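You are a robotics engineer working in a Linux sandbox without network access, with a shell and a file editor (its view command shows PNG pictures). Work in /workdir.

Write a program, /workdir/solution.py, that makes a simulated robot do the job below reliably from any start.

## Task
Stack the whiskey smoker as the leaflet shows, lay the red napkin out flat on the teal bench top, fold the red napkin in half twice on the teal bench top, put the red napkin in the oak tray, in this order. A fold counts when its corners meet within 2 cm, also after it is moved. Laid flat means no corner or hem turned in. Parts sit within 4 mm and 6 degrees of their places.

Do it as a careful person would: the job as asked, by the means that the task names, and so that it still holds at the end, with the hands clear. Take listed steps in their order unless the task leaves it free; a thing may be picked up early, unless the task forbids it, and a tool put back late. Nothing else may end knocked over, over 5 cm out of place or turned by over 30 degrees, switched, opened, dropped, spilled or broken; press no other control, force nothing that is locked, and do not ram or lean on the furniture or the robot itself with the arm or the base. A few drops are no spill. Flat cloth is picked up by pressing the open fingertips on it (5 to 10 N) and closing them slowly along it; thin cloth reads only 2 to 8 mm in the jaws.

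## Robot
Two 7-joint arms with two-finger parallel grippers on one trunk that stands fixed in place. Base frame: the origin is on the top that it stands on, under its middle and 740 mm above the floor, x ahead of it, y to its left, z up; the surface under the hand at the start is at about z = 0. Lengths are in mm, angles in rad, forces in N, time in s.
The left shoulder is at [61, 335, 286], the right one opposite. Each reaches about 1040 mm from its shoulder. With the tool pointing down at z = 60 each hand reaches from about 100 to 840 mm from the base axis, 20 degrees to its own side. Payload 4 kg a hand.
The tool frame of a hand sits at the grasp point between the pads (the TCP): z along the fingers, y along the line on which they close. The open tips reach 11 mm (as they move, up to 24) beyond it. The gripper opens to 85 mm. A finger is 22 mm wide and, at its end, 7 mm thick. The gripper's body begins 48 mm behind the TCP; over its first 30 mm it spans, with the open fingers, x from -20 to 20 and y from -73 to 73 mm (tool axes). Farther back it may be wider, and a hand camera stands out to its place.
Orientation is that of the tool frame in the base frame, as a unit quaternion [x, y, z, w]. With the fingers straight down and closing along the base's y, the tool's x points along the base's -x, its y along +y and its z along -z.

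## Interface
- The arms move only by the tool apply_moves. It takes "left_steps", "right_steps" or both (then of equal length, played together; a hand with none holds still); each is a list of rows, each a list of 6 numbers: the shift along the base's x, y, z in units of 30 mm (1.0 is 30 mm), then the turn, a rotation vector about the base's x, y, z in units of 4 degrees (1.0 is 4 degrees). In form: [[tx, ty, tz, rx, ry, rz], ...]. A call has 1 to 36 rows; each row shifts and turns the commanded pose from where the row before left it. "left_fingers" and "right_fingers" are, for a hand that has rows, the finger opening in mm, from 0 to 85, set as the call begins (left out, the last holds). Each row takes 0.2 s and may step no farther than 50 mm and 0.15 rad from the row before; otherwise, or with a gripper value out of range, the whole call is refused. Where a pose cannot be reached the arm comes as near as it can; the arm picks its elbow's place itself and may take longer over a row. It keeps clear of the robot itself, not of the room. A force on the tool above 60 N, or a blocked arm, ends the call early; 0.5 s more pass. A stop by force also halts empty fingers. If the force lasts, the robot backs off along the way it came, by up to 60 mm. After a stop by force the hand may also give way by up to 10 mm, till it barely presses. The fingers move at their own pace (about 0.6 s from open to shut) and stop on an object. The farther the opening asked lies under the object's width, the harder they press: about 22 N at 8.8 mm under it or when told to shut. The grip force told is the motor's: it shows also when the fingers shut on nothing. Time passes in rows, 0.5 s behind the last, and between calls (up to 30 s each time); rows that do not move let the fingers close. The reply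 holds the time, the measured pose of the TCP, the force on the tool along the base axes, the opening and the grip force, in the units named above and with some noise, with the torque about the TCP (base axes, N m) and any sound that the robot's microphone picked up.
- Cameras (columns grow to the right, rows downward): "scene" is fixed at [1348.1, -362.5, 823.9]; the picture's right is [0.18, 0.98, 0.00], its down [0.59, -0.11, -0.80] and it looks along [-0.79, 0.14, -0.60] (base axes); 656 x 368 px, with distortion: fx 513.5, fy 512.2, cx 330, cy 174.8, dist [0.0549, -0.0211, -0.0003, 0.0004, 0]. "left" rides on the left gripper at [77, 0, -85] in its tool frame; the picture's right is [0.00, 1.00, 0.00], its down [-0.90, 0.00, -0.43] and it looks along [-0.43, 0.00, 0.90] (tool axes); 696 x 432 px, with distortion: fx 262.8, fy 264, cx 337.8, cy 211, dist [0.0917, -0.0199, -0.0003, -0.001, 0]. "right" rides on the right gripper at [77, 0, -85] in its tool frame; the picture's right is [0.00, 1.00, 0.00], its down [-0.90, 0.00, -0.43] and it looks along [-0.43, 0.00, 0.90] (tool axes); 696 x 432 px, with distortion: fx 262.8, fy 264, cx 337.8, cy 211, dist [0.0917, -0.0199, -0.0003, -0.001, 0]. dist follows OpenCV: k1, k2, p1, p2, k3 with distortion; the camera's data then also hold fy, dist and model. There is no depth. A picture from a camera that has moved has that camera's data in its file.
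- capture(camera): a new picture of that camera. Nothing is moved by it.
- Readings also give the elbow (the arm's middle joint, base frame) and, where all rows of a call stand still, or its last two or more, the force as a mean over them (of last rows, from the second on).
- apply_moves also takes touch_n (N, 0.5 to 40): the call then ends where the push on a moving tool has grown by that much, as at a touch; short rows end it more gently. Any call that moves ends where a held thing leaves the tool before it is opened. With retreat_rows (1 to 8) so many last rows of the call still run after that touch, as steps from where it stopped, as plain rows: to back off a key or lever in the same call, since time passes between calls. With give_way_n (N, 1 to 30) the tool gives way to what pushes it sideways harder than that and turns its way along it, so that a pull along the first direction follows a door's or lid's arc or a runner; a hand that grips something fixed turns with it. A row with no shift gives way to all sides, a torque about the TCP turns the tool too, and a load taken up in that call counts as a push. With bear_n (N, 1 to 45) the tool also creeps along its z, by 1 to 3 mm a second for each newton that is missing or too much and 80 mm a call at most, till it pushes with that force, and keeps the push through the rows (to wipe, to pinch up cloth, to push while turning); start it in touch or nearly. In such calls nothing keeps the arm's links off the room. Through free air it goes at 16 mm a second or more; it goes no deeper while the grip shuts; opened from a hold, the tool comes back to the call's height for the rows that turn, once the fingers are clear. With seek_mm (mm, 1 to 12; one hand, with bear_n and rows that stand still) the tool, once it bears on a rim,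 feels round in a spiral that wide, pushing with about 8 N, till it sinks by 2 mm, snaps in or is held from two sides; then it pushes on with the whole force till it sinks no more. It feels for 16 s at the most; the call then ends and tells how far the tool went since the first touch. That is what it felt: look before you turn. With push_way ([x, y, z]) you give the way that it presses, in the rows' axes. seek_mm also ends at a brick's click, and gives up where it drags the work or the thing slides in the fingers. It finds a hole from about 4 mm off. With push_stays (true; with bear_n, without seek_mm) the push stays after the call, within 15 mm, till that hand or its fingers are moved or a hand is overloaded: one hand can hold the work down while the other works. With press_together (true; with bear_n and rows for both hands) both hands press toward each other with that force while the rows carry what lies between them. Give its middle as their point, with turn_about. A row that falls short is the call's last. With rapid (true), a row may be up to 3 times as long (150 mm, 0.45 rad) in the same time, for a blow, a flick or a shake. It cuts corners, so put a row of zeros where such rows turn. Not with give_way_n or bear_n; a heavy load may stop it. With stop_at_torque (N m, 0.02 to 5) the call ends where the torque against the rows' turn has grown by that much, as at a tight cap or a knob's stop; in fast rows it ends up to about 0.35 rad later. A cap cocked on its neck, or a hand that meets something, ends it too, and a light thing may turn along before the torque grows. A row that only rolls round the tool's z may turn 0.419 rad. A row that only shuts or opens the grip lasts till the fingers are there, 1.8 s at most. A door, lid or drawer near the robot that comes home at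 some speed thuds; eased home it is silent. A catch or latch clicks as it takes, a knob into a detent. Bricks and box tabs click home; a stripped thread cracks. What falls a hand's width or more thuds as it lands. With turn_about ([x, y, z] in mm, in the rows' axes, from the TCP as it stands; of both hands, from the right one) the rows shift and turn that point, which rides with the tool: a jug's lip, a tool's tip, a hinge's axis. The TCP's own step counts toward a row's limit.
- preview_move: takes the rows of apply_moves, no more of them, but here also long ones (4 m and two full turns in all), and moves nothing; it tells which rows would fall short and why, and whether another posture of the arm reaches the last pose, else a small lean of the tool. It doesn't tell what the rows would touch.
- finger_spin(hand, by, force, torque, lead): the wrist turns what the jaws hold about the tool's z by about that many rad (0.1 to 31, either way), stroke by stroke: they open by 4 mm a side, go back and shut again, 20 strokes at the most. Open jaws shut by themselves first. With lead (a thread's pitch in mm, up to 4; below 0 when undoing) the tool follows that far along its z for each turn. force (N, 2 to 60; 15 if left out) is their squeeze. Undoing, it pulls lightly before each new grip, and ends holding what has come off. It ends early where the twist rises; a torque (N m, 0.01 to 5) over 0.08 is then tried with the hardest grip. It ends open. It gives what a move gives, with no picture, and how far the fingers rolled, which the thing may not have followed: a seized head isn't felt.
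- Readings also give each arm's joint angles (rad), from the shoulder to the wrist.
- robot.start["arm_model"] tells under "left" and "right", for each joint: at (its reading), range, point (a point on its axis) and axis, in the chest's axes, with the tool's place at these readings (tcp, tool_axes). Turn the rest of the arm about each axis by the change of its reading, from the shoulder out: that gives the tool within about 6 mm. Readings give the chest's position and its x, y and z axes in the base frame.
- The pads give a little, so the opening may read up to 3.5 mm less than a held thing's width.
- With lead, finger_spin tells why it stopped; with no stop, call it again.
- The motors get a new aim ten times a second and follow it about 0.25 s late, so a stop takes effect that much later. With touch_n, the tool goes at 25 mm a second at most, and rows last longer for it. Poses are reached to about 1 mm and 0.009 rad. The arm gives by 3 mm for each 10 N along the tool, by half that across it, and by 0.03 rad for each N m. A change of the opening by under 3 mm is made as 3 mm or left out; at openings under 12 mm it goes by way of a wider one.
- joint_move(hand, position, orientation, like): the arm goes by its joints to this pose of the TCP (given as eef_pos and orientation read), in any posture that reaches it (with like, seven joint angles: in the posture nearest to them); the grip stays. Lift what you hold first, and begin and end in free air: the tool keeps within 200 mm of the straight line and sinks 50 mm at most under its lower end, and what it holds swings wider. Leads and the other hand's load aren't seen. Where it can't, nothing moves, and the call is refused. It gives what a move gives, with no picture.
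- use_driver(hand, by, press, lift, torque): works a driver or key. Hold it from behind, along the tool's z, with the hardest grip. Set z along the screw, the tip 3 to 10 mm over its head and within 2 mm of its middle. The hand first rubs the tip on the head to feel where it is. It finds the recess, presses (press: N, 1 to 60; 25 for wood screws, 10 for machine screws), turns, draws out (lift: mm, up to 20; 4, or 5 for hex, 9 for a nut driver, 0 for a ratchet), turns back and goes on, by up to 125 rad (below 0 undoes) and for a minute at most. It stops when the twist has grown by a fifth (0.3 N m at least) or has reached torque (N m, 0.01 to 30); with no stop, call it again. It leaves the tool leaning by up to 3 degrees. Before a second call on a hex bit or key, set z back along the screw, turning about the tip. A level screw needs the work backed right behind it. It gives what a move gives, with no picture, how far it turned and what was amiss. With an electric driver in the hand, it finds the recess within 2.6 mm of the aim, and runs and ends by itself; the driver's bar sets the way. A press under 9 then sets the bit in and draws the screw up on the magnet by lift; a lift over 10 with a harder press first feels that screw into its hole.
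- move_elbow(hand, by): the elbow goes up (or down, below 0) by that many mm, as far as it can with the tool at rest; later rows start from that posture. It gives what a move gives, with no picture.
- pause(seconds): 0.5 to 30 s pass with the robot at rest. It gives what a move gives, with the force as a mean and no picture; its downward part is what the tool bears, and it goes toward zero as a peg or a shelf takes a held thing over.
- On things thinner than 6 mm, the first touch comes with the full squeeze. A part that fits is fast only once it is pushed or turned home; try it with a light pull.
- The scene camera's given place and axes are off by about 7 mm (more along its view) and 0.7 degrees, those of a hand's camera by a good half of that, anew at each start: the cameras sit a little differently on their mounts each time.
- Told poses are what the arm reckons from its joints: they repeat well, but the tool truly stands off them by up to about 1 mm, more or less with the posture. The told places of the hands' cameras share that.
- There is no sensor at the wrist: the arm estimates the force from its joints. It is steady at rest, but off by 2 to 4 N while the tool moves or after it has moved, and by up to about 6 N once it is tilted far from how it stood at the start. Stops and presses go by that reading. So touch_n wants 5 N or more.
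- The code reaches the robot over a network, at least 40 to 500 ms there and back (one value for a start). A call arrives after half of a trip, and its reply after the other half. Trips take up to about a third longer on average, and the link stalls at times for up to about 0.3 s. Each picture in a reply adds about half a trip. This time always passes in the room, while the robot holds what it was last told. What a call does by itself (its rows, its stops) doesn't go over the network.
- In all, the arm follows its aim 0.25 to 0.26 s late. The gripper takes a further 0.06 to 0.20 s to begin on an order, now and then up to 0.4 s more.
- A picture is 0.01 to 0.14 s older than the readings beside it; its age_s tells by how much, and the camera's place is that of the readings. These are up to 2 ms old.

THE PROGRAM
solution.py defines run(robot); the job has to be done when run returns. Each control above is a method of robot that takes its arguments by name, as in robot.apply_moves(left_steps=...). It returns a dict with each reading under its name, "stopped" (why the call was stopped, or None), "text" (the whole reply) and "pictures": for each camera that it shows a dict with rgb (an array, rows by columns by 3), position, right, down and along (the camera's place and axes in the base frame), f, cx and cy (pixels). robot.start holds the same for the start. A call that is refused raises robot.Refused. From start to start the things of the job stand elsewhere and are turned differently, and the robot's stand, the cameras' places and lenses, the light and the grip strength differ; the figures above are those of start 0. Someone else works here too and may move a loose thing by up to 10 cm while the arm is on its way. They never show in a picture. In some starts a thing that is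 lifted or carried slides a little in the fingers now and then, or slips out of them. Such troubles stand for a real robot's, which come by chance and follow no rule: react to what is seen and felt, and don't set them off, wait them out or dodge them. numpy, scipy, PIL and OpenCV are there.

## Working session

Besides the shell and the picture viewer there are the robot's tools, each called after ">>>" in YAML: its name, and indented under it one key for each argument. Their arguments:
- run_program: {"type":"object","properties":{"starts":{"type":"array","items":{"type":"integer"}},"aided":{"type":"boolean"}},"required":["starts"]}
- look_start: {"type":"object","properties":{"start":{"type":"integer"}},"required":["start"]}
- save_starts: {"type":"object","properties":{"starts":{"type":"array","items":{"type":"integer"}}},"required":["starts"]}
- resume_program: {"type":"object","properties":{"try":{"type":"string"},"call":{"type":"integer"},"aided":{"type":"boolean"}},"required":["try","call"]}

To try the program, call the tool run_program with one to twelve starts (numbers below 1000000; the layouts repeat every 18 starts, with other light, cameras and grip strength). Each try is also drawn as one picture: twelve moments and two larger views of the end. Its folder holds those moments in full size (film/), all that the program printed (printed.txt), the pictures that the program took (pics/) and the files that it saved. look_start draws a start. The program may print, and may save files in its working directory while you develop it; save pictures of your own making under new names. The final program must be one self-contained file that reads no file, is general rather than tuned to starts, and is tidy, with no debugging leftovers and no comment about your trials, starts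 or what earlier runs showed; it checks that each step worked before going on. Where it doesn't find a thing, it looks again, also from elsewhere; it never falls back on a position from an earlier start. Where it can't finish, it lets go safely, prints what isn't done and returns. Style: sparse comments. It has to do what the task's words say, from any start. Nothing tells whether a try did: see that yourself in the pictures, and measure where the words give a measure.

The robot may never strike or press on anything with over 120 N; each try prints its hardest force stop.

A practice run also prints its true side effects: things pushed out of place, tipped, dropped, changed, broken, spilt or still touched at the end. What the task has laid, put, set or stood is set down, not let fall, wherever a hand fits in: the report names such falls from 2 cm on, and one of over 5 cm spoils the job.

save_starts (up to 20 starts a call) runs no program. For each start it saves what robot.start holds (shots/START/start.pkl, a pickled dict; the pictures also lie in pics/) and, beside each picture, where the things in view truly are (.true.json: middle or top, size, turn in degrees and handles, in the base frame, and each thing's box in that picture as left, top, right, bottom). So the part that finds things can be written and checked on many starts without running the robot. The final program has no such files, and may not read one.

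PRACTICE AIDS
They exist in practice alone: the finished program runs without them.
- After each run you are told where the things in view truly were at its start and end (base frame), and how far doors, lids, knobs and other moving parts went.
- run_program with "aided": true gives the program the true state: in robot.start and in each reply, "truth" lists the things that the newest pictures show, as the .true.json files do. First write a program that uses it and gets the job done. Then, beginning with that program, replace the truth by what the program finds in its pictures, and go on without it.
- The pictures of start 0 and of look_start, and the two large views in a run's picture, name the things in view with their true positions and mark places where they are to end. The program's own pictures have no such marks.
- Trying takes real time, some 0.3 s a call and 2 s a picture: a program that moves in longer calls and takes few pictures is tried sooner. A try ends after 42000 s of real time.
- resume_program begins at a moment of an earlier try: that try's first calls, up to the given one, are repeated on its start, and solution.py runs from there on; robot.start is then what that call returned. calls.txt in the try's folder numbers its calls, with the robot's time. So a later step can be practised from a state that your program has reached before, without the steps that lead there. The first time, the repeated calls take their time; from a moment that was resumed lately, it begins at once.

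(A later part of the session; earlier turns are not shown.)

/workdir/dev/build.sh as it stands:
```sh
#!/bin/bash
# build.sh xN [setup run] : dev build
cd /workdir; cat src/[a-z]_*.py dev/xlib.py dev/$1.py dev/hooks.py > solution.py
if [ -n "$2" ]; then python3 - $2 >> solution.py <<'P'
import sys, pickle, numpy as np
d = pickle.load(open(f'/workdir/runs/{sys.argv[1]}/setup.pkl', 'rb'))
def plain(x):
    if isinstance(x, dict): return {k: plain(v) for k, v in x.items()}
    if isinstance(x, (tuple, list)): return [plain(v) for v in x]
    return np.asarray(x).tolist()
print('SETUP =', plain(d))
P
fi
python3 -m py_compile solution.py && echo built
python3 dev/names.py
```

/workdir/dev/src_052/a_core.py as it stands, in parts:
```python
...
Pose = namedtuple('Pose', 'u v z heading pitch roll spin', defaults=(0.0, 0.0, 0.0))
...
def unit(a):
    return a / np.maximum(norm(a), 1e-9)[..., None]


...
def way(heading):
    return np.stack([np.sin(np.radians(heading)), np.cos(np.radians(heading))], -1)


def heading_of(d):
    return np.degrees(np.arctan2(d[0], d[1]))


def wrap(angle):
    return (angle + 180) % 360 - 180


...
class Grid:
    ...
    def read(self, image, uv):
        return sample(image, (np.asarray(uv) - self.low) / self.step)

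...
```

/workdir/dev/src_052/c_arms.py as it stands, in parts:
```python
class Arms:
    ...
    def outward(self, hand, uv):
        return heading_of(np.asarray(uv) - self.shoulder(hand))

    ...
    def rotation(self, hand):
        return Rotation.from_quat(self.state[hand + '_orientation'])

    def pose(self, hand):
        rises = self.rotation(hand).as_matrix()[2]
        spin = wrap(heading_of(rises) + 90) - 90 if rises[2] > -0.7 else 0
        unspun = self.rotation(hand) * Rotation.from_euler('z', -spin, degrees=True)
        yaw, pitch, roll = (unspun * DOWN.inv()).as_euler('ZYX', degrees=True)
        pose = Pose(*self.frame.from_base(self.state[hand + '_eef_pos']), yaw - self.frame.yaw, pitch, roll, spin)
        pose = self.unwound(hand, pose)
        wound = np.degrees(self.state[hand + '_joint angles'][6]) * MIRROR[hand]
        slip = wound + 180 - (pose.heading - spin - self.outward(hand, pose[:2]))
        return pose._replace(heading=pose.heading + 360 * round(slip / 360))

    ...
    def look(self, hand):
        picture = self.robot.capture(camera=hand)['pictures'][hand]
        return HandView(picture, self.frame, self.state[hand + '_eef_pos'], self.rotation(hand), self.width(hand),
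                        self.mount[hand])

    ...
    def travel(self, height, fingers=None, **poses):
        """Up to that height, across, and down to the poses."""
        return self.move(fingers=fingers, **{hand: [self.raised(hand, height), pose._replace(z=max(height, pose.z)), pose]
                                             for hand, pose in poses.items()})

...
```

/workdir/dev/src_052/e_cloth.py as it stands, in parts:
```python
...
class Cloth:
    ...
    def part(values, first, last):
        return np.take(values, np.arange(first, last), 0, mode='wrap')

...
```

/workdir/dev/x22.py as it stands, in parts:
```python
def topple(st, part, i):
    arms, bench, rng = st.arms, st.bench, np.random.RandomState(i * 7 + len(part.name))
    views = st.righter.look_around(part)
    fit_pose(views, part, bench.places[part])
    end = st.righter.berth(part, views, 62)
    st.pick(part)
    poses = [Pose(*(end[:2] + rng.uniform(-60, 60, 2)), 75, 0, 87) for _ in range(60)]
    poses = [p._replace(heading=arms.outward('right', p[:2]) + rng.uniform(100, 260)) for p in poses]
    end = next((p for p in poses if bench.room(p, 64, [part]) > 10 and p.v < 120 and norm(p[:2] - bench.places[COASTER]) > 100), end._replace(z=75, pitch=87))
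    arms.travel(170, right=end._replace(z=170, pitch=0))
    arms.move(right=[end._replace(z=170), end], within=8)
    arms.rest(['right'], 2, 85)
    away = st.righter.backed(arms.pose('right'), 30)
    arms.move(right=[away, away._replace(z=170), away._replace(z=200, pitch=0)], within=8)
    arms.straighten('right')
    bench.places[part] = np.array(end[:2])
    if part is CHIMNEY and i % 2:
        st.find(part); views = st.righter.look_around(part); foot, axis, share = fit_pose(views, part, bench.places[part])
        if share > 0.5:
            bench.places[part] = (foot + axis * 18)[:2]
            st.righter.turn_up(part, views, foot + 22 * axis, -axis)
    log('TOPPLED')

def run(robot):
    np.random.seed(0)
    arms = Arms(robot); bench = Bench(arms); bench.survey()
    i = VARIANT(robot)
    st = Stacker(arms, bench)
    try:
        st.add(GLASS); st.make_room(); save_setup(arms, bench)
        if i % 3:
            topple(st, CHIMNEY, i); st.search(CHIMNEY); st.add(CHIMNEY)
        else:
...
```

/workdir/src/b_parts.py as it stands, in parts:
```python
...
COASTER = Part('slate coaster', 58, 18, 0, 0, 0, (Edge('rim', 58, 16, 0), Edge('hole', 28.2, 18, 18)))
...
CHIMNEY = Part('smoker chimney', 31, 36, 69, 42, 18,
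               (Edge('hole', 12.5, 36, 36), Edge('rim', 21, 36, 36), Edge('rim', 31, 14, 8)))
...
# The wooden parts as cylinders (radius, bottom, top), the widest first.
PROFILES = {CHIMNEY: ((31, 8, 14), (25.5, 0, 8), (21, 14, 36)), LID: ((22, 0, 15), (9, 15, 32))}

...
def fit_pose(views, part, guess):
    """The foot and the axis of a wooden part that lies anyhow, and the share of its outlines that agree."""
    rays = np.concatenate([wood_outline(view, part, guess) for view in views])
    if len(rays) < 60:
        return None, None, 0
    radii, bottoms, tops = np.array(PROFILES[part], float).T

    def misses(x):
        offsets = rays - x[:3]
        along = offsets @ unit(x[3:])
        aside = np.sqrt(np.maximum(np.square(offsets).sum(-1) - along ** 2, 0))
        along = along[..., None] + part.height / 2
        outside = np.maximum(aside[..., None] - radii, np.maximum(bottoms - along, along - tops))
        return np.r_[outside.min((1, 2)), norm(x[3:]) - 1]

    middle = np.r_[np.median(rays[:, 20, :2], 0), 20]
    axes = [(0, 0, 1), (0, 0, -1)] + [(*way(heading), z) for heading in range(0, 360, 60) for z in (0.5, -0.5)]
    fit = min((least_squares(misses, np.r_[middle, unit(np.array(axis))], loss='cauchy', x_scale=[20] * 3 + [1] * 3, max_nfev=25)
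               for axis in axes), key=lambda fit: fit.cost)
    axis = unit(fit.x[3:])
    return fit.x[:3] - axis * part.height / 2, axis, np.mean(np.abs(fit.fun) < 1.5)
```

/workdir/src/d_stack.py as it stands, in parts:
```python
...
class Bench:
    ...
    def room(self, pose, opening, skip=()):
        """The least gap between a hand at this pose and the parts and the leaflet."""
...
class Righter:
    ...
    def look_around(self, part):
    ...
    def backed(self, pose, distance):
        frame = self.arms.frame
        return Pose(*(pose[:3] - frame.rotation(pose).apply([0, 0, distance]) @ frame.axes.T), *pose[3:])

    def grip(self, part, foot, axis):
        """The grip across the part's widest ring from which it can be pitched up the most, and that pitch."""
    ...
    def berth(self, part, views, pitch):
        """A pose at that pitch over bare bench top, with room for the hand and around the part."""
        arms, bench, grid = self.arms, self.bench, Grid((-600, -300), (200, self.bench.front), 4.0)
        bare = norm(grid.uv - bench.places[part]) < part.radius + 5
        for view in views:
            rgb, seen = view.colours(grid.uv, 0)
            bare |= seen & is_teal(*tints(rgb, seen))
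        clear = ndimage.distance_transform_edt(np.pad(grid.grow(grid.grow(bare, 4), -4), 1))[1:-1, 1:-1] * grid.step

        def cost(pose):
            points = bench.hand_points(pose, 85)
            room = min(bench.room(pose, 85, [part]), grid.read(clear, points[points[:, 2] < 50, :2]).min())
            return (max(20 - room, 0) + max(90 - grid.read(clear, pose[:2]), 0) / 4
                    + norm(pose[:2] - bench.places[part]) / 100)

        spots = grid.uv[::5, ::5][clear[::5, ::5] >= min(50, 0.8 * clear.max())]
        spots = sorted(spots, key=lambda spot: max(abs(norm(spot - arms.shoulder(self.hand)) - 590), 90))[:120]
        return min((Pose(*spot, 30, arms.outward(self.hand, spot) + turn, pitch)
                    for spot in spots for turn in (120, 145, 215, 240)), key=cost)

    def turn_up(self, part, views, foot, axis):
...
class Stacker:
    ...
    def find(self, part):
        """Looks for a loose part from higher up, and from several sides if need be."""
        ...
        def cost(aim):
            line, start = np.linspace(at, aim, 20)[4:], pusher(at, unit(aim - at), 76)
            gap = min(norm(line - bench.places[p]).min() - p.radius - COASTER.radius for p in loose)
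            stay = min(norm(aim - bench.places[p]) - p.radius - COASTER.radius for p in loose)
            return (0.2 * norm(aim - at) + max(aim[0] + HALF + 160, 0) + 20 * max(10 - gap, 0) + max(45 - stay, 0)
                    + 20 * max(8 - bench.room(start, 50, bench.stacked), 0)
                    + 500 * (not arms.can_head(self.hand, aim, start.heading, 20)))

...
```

```bash
cd /workdir; for s in 118 119 121 122 129; do echo == $s; awk '/look_around/{f=1} f' runs/053_start$s/log.txt | grep -v '  look \|^> look\|^<\|w85.. g0 Fz-\?[0-9]  $' | cut -c1-170 | tail -24; done; grep -h POSE runs/053*/log.txt
```

```text
== 118
 #47 t92 r(-418.0 -174.8 200.2 h-2 p-0 r0 s0) w84.7 g0 Fz-0  
 #49 t96 r(-511.9 -95.4 109.6 h83 p-0 r0 s0) w84.7 g0 Fz1  
 #51 t100 r(-432.9 4.6 109.1 h173 p0 r0 s0) w84.7 g0 Fz0  
 #53 t105 r(-333.7 -66.2 109.8 h258 p-0 r-0 s0) w84.7 g0 Fz2  
POSE smoker chimney v16 [-422.6, -83.7, 19.3] tilt 3 az 170 share 0.95 true [-422.8, -83.1, 18.0] 0
> pick
 #55 t111 r(-421.7 -83.4 102.6 h128 p0 r0 s0) w64.0 g0 Fz2  
 #57 t112 r(-421.3 -84.0 67.1 h128 p0 r0 s0) w64.0 g0 Fz0  
 #58 t114 r(-422.2 -83.7 40.2 h128 p0 r0 s0) w64.0 g0 Fz2 {'touch_n': 9} 
 #59 t115 r(-422.5 -82.7 41.1 h128 p-0 r-0 s0) w64.0 g0 Fz0  
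 #60 t117 r(-422.5 -82.8 41.0 h128 p-0 r-0 s0) w41.6 g30 Fz1  
 #61 t119 r(-477.8 -57.3 170.2 h111 p0 r0 s0) w41.6 g30 Fz-0  
 #62 t123 r(-478.0 -57.4 74.8 h-159 p-0 r87 s-270) w41.6 g30 Fz-1  
 #64 t127 r(-474.9 -57.6 77.8 h-100 p0 r87 s-270) w85.1 g0 Fz-4  in row 9 (right hand): the arm was blocked; the commanded pose
   J [[0.7, -0.0, -0.0, 1.6, -0.1, 1.6, 1.6], [0.1, 2.1, 1.6, 1.6, -0.5, -2.0, -1.6]] was [0.8, 1.7, 1.0, 2.0, -0.6, -0.9, -1.0]
FAILED an arm was stopped on its way: stopped in row 9 (right hand): the arm was blocked; the commanded pose is now the measured one
== 119
 #47 t98 r(-416.3 -165.1 110.3 h-1 p0 r0 s0) w84.9 g0 Fz-0  
 #49 t104 r(-507.5 -84.6 110.6 h84 p0 r-0 s0) w84.9 g0 Fz2  
 #51 t108 r(-428.3 13.3 140.4 h174 p-0 r0 s0) w84.9 g0 Fz1  
 #53 t112 r(-330.0 -57.7 139.6 h258 p-0 r-0 s0) w84.9 g0 Fz1  
POSE smoker chimney v16 [-418.8, -75.0, 19.0] tilt 3 az 175 share 0.92 true [-419.3, -76.3, 18.0] 0
> pick
 #55 t120 r(-417.1 -76.3 102.1 h129 p0 r-0 s0) w63.9 g0 Fz1  
 #57 t122 r(-417.8 -74.4 67.4 h129 p0 r0 s0) w63.9 g0 Fz0  
 #58 t124 r(-418.0 -75.3 41.2 h129 p0 r-0 s0) w63.9 g0 Fz0 {'touch_n': 9} 
 #59 t125 r(-417.3 -74.1 40.9 h129 p0 r0 s0) w63.9 g0 Fz-0  
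 #60 t127 r(-417.4 -74.1 40.9 h129 p0 r0 s0) w41.2 g25 Fz0  
 #61 t130 r(-374.5 -94.4 169.7 h72 p0 r-0 s0) w41.2 g26 Fz1  
 #62 t135 r(-373.4 -93.2 74.0 h-198 p-0 r87 s-270) w41.2 g26 Fz-1  
   J [[0.9, 1.1, 0.5, 1.8, 1.2, 1.2, -2.7]] was [1.3, 1.6, 1.4, 1.8, 0.2, 0.6, -1.9]
TOPPLED
> search
> find
 #67 t152 r(-343.4 -83.5 202.2 h235 p0 r89 s90) w85.1 g0 Fz1  in row 11 (right hand): the arm was blocked (forearm on someth
   J [[0.6, -0.0, -0.1, 1.6, -0.1, 1.6, 1.6], [0.6, 2.1, 1.7, 2.5, -0.4, -1.9, -2.1]] was [0.9, 1.1, 0.5, 1.8, 1.2, 1.2, -2.7]
FAILED an arm was stopped on its way: stopped in row 11 (right hand): the arm was blocked (forearm on something outside); the commanded pose is now the measured one
== 121
 #82 t175 r(-440.0 -120.7 75.5 h-206 p0 r62 s-270) w60.5 g25 Fz0  
 #83 t182 r(-442.1 -122.5 54.8 h63 p-19 r-42 s0) w60.5 g26 Fz-0 {'touch_n': 7} in row 18 (right hand): the arm was blocked (forearm on someth
   J [[0.6, -0.0, -0.1, 1.6, -0.1, 1.6, 1.6], [-1.2, 1.3, -1.1, 1.7, 0.9, 0.4, -1.4]] was [0.9, 1.4, 1.1, 1.6, -0.0, 0.5, -1.6]
 #84 t183 r(-441.9 -122.0 54.9 h63 p-18 r-42 s0) w84.0 g0 Fz0  
 #85 t186 r(-437.3 -157.0 200.2 h63 p-0 r-42 s0) w84.0 g0 Fz2  
 #86 t192 r(-437.3 -156.3 200.9 h64 p-0 r-42 s0) w84.0 g0 Fz0  
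 #87 t193 r(-437.2 -156.4 200.6 h64 p-0 r-42 s0) w84.0 g0 Fz1  
   J [[-0.8, 0.5, -0.3, 1.9, -1.0, 0.4, 0.1]] was [-0.7, 0.5, -0.3, 1.9, -1.0, 0.4, 0.1]
TOPPLED
> search
> find
 #88 t196 r(-414.0 -141.5 299.5 h124 p8 r0 s0) w84.0 g0 Fz1  
 #90 t201 r(-404.0 -170.2 110.2 h-1 p0 r0 s0) w84.0 g0 Fz1  
 #92 t205 r(-493.4 -88.5 109.5 h85 p-0 r-0 s0) w84.0 g0 Fz0  
 #94 t210 r(-413.5 9.6 140.8 h174 p0 r0 s0) w84.0 g0 Fz1  
 #96 t214 r(-315.1 -64.0 109.4 h259 p0 r-0 s0) w84.0 g0 Fz2  
POSE smoker chimney v27 [-402.5, -79.2, 17.1] tilt 177 az 79 share 1.00 true
> turn_up [-403.3, -79.3, 35.1] [0.0, 0.0, -1.0]
 #98 t219 r(-405.5 -40.3 92.6 h174 p-26 r3 s0) w84.0 g0 Fz-1  
 #99 t223 r(-403.0 -74.2 33.3 h174 p-30 r0 s0) w84.0 g0 Fz-1 {'touch_n': 9} 
 #100 t224 r(-403.3 -73.8 33.1 h174 p-30 r0 s0) w59.8 g25 Fz-1  
 #101 t230 r(-422.9 -51.8 106.9 h279 p-0 r61 s87) w59.8 g25 Fz-2  in row 20 (right hand): the arm was blocked (forearm on someth
   J [[0.6, -0.0, -0.1, 1.6, -0.1, 1.6, 1.6], [-1.0, 1.3, -1.0, 1.5, -0.2, 0.6, 1.8]] was [0.1, 1.3, -0.0, 0.5, 0.3, 1.7, 0.6]
FAILED an arm was stopped on its way: stopped in row 20 (right hand): the arm was blocked (forearm on something outside); the commanded pose is now the measured one
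== 122
 #92 t155 r(-248.5 -106.2 74.7 h170 p0 r87 s90) w84.9 g0 Fz3  
 #93 t157 r(-219.3 -101.2 200.2 h170 p0 r87 s90) w84.9 g0 Fz2  
 #94 t160 r(-220.2 -100.8 200.7 h170 p0 r87 s90) w84.9 g0 Fz2  
 #95 t163 r(-220.2 -101.1 200.6 h170 p0 r87 s90) w84.9 g0 Fz3  
   J [[1.4, 1.2, 0.9, 2.0, 0.9, 0.9, -2.6]] was [1.7, 1.7, 1.5, 2.0, -0.1, 0.6, -1.6]
TOPPLED
> search
> find
 #96 t167 r(-249.1 -105.8 298.8 h139 p8 r0 s0) w84.9 g0 Fz1  
 #98 t172 r(-315.4 -210.5 140.4 h3 p0 r-0 s0) w84.9 g0 Fz1  
 #102 t180 r(-314.7 -30.3 169.6 h178 p0 r0 s0) w84.9 g0 Fz2  
 #104 t184 r(-220.8 -108.6 109.1 h262 p-0 r-0 s0) w84.9 g0 Fz1  
POSE smoker lid v28 [-310.9, -119.4, 1.8] tilt 175 az 158 share 0.94 true [-311.9, -118.3, 16.0] 0
> turn_up [-311.4, -118.2, 17.7] [0.0, -0.1, -1.0]
 #106 t189 r(-312.4 -119.4 93.8 h137 p-0 r0 s0) w66.0 g0 Fz0  
 #107 t193 r(-310.3 -119.0 24.0 h138 p0 r0 s0) w66.0 g0 Fz2 {'touch_n': 9} 
 #108 t195 r(-310.3 -118.8 24.0 h138 p0 r0 s0) w43.1 g36 Fz2  
 #109 t199 r(-359.9 -160.2 75.8 h-180 p0 r62 s-270) w43.1 g36 Fz-1  
 #110 t207 r(-359.8 -160.2 64.5 h-125 p-0 r52 s-210) w43.1 g36 Fz-0 {'touch_n': 7} in row 10 (right hand): the arm was blocked (forearm on someth
   J [[0.7, -0.0, -0.0, 1.6, -0.1, 1.6, 1.6], [-1.2, 1.2, -1.0, 2.3, -0.2, -0.7, 0.2]] was [1.0, 1.2, 1.0, 2.3, -0.4, -0.4, -1.0]
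 #111 t208 r(-360.6 -159.9 64.3 h-125 p-0 r52 s-210) w66.0 g0 Fz-2  
 #112 t210 r(-360.8 -160.4 64.4 h-116 p0 r52 s-210) w66.0 g0 Fz2  in row 3 (right hand): the arm was blocked; the commanded pose
   J [[0.7, -0.0, -0.0, 1.6, -0.1, 1.6, 1.6], [-1.2, 1.2, -1.0, 2.3, -0.2, -0.5, 0.4]] was [-1.2, 1.2, -1.0, 2.3, -0.2, -0.7, 0.2]
FAILED an arm was stopped on its way: stopped in row 3 (right hand): the arm was blocked; the commanded pose is now the measured one
== 129
POSE smoker lid v22 [-207.8, -137.1, 18.5] tilt 3 az 12 share 0.97 true [-207.4, -137.6, 16.0] 0
> pick
 #85 t158 r(-208.3 -137.7 97.0 h140 p0 r-0 s0) w40.5 g0 Fz0  
 #87 t160 r(-207.6 -137.7 63.5 h140 p-0 r0 s0) w40.5 g0 Fz-0  
 #88 t161 r(-208.5 -138.4 45.2 h140 p0 r-0 s0) w40.5 g0 Fz2 {'touch_n': 9} 
 #89 t162 r(-208.3 -137.2 44.5 h140 p0 r-0 s0) w40.5 g0 Fz2  
 #90 t164 r(-208.4 -137.1 44.6 h140 p-0 r-0 s0) w17.7 g36 Fz1  
 #91 t167 r(-371.5 -115.1 169.5 h98 p0 r0 s0) w17.7 g37 Fz-0  
 #92 t173 r(-370.3 -114.3 74.3 h188 p-0 r87 s90) w17.7 g37 Fz-0  
   J [[-2.6, -1.0, -2.9, 2.3, -1.0, -1.4, -0.2]] was [-2.0, -1.4, -2.0, 2.3, -0.7, -0.6, -0.9]
TOPPLED
> search
> find
FAILED a pose is out of reach
POSE smoker chimney v16 [-422.6, -83.7, 19.3] tilt 3 az 170 share 0.95 true [-422.8, -83.1, 18.0] 0
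POSE smoker chimney v16 [-418.8, -75.0, 19.0] tilt 3 az 175 share 0.92 true [-419.3, -76.3, 18.0] 0
POSE smoker lid v22 [-212.1, -146.3, 17.4] tilt 6 az 22 share 0.93 true [-212.4, -147.2, 16.0] 0
POSE smoker chimney v16 [-415.1, -126.0, 18.4] tilt 0 az -9 share 0.98 true [-414.6, -126.6, 18.0] 0
POSE smoker chimney v22 [-420.3, -112.3, 26.2] tilt 116 az 75 share 0.93 true [-420.3, -112.5, 27.0] 115
POSE smoker chimney v27 [-402.5, -79.2, 17.1] tilt 177 az 79 share 1.00 true
POSE smoker lid v22 [-168.9, -121.3, 1.5] tilt 177 az -12 share 0.92 true [-169.1, -121.7, 16.0] 0
POSE smoker lid v28 [-310.9, -119.4, 1.8] tilt 175 az 158 share 0.94 true [-311.9, -118.3, 16.0] 0
POSE smoker chimney v16 [-408.5, -105.6, 20.2] tilt 0 az 20 share 0.98 true [-408.6, -105.5, 18.0] 0
POSE smoker chimney v16 [-451.0, -148.7, 19.3] tilt 3 az -15 share 0.84 true [-449.7, -147.2, 18.0] 0
POSE smoker chimney v16 [-434.9, -65.3, 18.5] tilt 0 az -154 share 0.97 true [-434.3, -65.6, 18.0] 0
POSE smoker chimney v16 [-407.5, -170.6, 16.7] tilt 4 az -156 share 0.84 true [-406.3, -170.4, 18.0] 0
POSE smoker chimney v19 [-438.3, -112.8, 18.4] tilt 0 az -8 share 1.00 true [-437.3, -111.8, 18.0] 0
POSE smoker chimney v16 [-405.3, -3.3, 20.1] tilt 1 az 159 share 0.85 true [-404.6, -2.7, 18.0] 0
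POSE smoker lid v22 [-207.8, -137.1, 18.5] tilt 3 az 12 share 0.97 true [-207.4, -137.6, 16.0] 0
```

View /workdir/runs/053_start121/film.png

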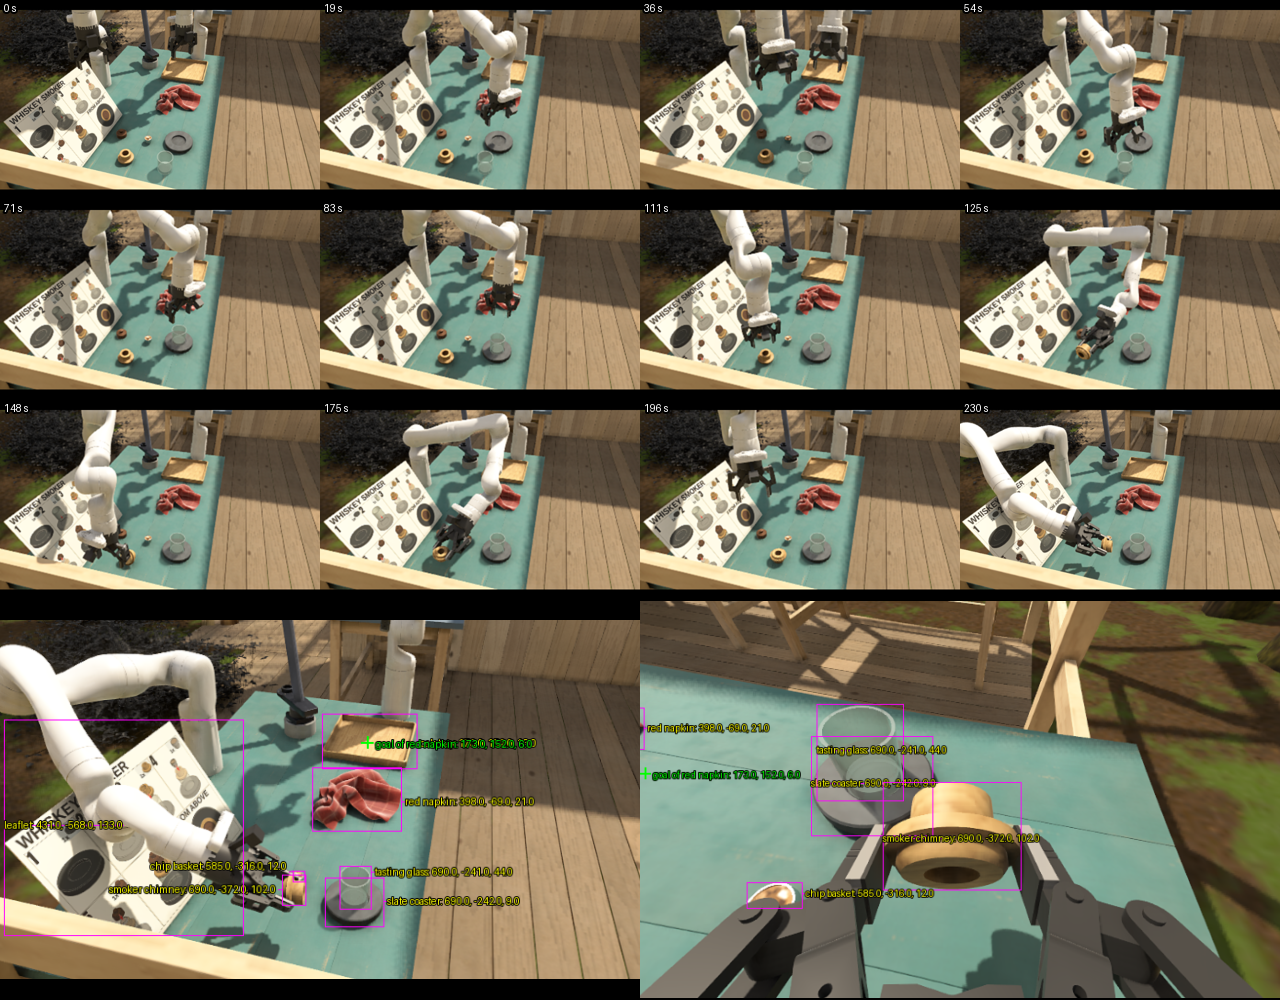

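```bash
cd /workdir && python3 - <<'P'
s=open('src/c_arms.py').read()
s=s.replace("""        rises = self.rotation(hand).as_matrix()[2]
        spin = wrap(heading_of(rises) + 90) - 90 if rises[2] > -0.7 else 0
""","""        \"\"\"A steep slant is told as roll and spin for the left hand, and as pitch for the right one.\"\"\"
        rises = self.rotation(hand).as_matrix()[2]
        spin = wrap(heading_of(rises) + 90) - 90 if hand == 'left' and rises[2] > -0.7 else 0
""")
open('src/c_arms.py','w').write(s)
s=open('src/b_parts.py').read()
s=s.replace("""    middle = np.r_[np.median(rays[:, 20, :2], 0), 20]
""","""    def cost(fit):
        rise = unit(fit.x[3:])[2]
        lowest = fit.x[2] + np.min((np.array([bottoms, tops]) - part.height / 2) * rise - radii * np.sqrt(1 - rise ** 2))
        return fit.cost + 10 * max(-lowest - 3, 0) + 2 * max(lowest - 4, 0)

    middle = np.r_[np.median(rays[:, 20, :2], 0), 20]
""").replace("for axis in axes), key=lambda fit: fit.cost)","for axis in axes), key=cost)")
open('src/b_parts.py','w').write(s)
s=open('src/d_stack.py').read()
s=s.replace("""            room = min(bench.room(pose, 85, [part]), grid.read(clear, points[points[:, 2] < 50, :2]).min())
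""","""            room = min(bench.room(pose, 85, [part]), bench.room(self.backed(pose, 150), 0) - 30,
                       grid.read(clear, points[points[:, 2] < 50, :2]).min())
""").replace("for turn in (120, 145, 215, 240))","for turn in (110, 130, 150))")
open('src/d_stack.py','w').write(s)
s=open('dev/x22.py').read()
s=s.replace("rng.uniform(100, 260)","rng.uniform(100, 160)").replace("if bench.room(p, 64, [part]) > 10 and","if bench.room(p, 64, [part]) > 10 and bench.room(st.righter.backed(p, 150), 0) > 50 and")
s=s.replace("""    if part is CHIMNEY and i % 2:
        st.find(part); views = st.righter.look_around(part); foot, axis, share = fit_pose(views, part, bench.places[part])
        if share > 0.5:
            bench.places[part] = (foot + axis * 18)[:2]
            st.righter.turn_up(part, views, foot + 22 * axis, -axis)
""","""    st.find(part); views = st.righter.look_around(part); foot, axis, share = fit_pose(views, part, bench.places[part])
    if share > 0.5:
        bench.places[part] = (foot + axis * 17)[:2]
        if part is CHIMNEY and i % 2:
            st.righter.turn_up(part, views, foot + 22 * axis, -axis)
        else:
            def anywhere(part, views, pitch):
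                for _ in range(200):
                    spot = bench.places[COASTER] + rng.uniform(100, 170) * way(rng.uniform(120, 260))
                    p = Pose(*spot, 30, arms.outward('right', spot) + rng.uniform(30, 330), held[0].pitch)
                    if bench.room(p, 70, [part]) > 8: return p
                return p
            held = st.righter.grip(part, foot, axis)
            st.righter.berth = anywhere; st.righter.turn_up(part, views, foot, axis); del st.righter.berth
""")
s=s.replace("""    views = st.righter.look_around(part)
    fit_pose(views, part, bench.places[part])
    end""","""    arms.travel(200, right=Pose(-280, -40, 380, 140, 8), fingers={'right': 85}); views = [arms.look('right')]
    end""")
open('dev/x22.py','w').write(s)
P
dev/build.sh x22; cd dev; python3 po.py l:053_start122:22,23,24,25 l:053_start122:28,29,30,31 c:053_start121:22,23,24,25 c:053_start124:16,17,18,19 c:053_start126:16,17,18,19  c:053_start128:16,17,18,19
```

```text
built
undefined: ['SETUP'] unused: ['os', 'restore', 'time', 'tips', 'truth_corners']
unknown attrs: [] unused defs: ['anywhere', 'make', 'misses', 'pusher', 'restore', 'tips', 'truth_corners', 'view']
l:053_start122:22,23,24,25 true [-169. -122.   16.    0.] mid [-168.6 -121.8   17.6] tilt 1 az 99 share 0.93 0.7s
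l:053_start122:28,29,30,31 true [-312. -118.   16.    0.] mid [-310.7 -118.7   17.4] tilt 3 az 74 share 0.92 0.7s
c:053_start121:22,23,24,25 true [-420. -113.   27.  115.] mid [-420.2 -112.3   26.1] tilt 116 az 75 share 0.92 1.0s
c:053_start124:16,17,18,19 true [-450. -147.   18.    0.] mid [-451.2 -148.8   19. ] tilt 3 az -74 share 0.84 1.0s
c:053_start126:16,17,18,19 true [-406. -170.   18.    0.] mid [-407.5 -170.4   16.7] tilt 5 az -126 share 0.86 1.0s
c:053_start128:16,17,18,19 true [-405.   -3.   18.    0.] mid [-405.5   -3.4   18.9] tilt 2 az 65 share 0.86 1.0s
```

View /workdir/view/a.png

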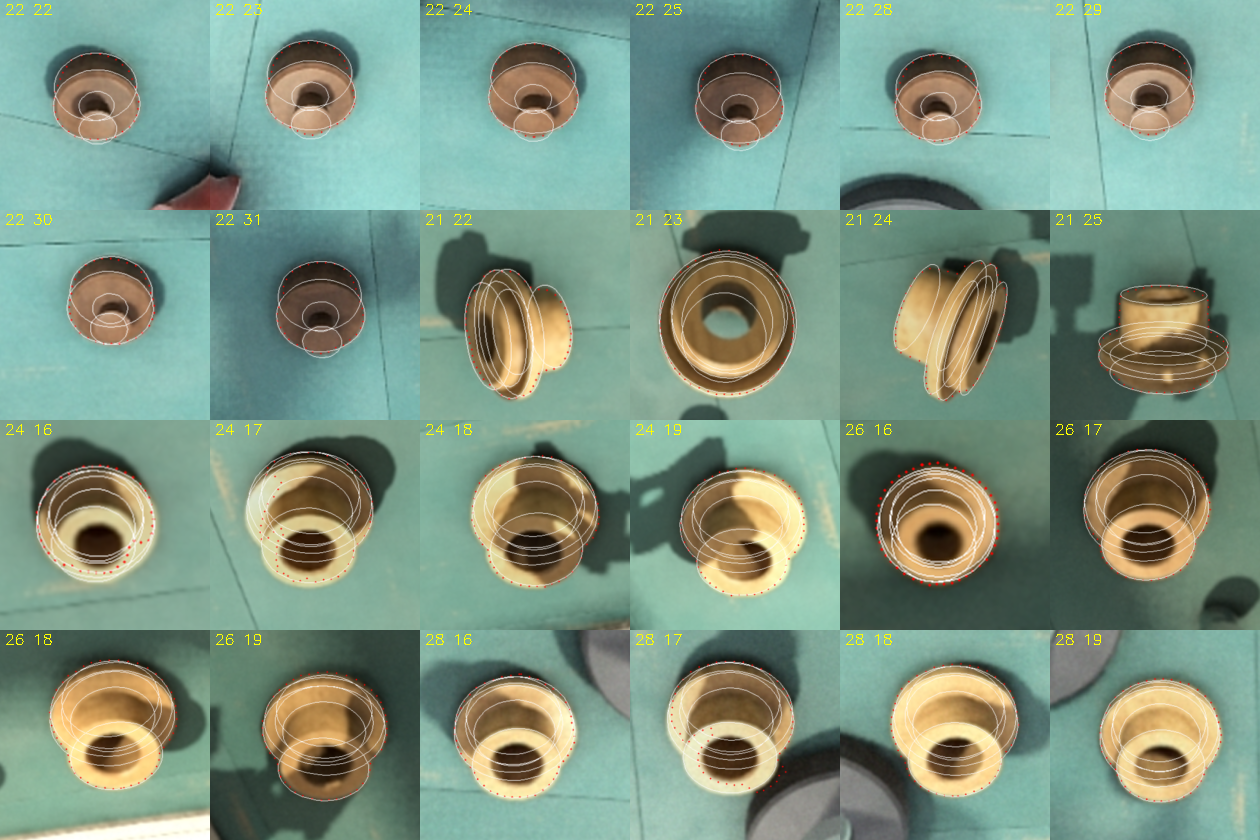

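```bash
cd /workdir && sed -i 's/LID: ((22, 0, 15), (9, 15, 32))/LID: ((22, 0, 15), (9, 19, 27), (6, 15, 31))/; s/wood = seen \& (green < -0.13) \& (yellow > 0.035)/wood = seen \& (green < -0.09) \& (yellow > 0.03)/' src/b_parts.py && dev/build.sh x22; cd dev; python3 po.py l:053_start122:22,23,24,25 l:053_start122:28,29,30,31 l:053_start120:22,23,24,25 l:053_start129:22,23,24,25 c:053_start121:22,23,24,25 c:053_start124:16,17,18,19 c:053_start126:16,17,18,19  c:053_start128:16,17,18,19 l:052_start88:28,29,30 l:052_start88:33,34,35
```

```text
built
undefined: ['SETUP'] unused: ['os', 'restore', 'time', 'tips', 'truth_corners']
unknown attrs: [] unused defs: ['anywhere', 'make', 'misses', 'pusher', 'restore', 'tips', 'truth_corners', 'view']
l:053_start122:22,23,24,25 true [-169. -122.   16.    0.] mid [-168.4 -122.    18.8] tilt 2 az 100 share 0.96 0.8s
l:053_start122:28,29,30,31 true [-312. -118.   16.    0.] mid [-311.1 -118.4   18.4] tilt 2 az -14 share 0.97 0.7s
l:053_start120:22,23,24,25 true [-212. -147.   16.    0.] mid [-212.  -146.2   18.2] tilt 5 az 21 share 0.98 0.7s
l:053_start129:22,23,24,25 true [-207. -138.   16.    0.] mid [-207.8 -137.4   18.9] tilt 1 az 8 share 0.99 0.7s
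c:053_start121:22,23,24,25 true [-420. -113.   27.  115.] mid [-420.2 -112.2   26.2] tilt 118 az 76 share 0.93 1.1s
c:053_start124:16,17,18,19 true [-450. -147.   18.    0.] mid [-450.7 -148.6   20.1] tilt 1 az 34 share 0.82 1.0s
c:053_start126:16,17,18,19 true [-406. -170.   18.    0.] mid [-407.2 -170.7   17. ] tilt 5 az 160 share 0.70 1.0s
c:053_start128:16,17,18,19 true [-405.   -3.   18.    0.] mid [-405.2   -3.3   20.4] tilt 0 az 157 share 0.80 1.0s
l:052_start88:28,29,30 true [-274.    3.   18.  133.] mid [-283.4    0.    29.5] tilt 38 az -106 share 0.97 0.5s
l:052_start88:33,34,35 true [-269.  -28.   18.  133.] mid [-270.1  -27.    21.1] tilt 131 az 111 share 0.91 0.5s
```

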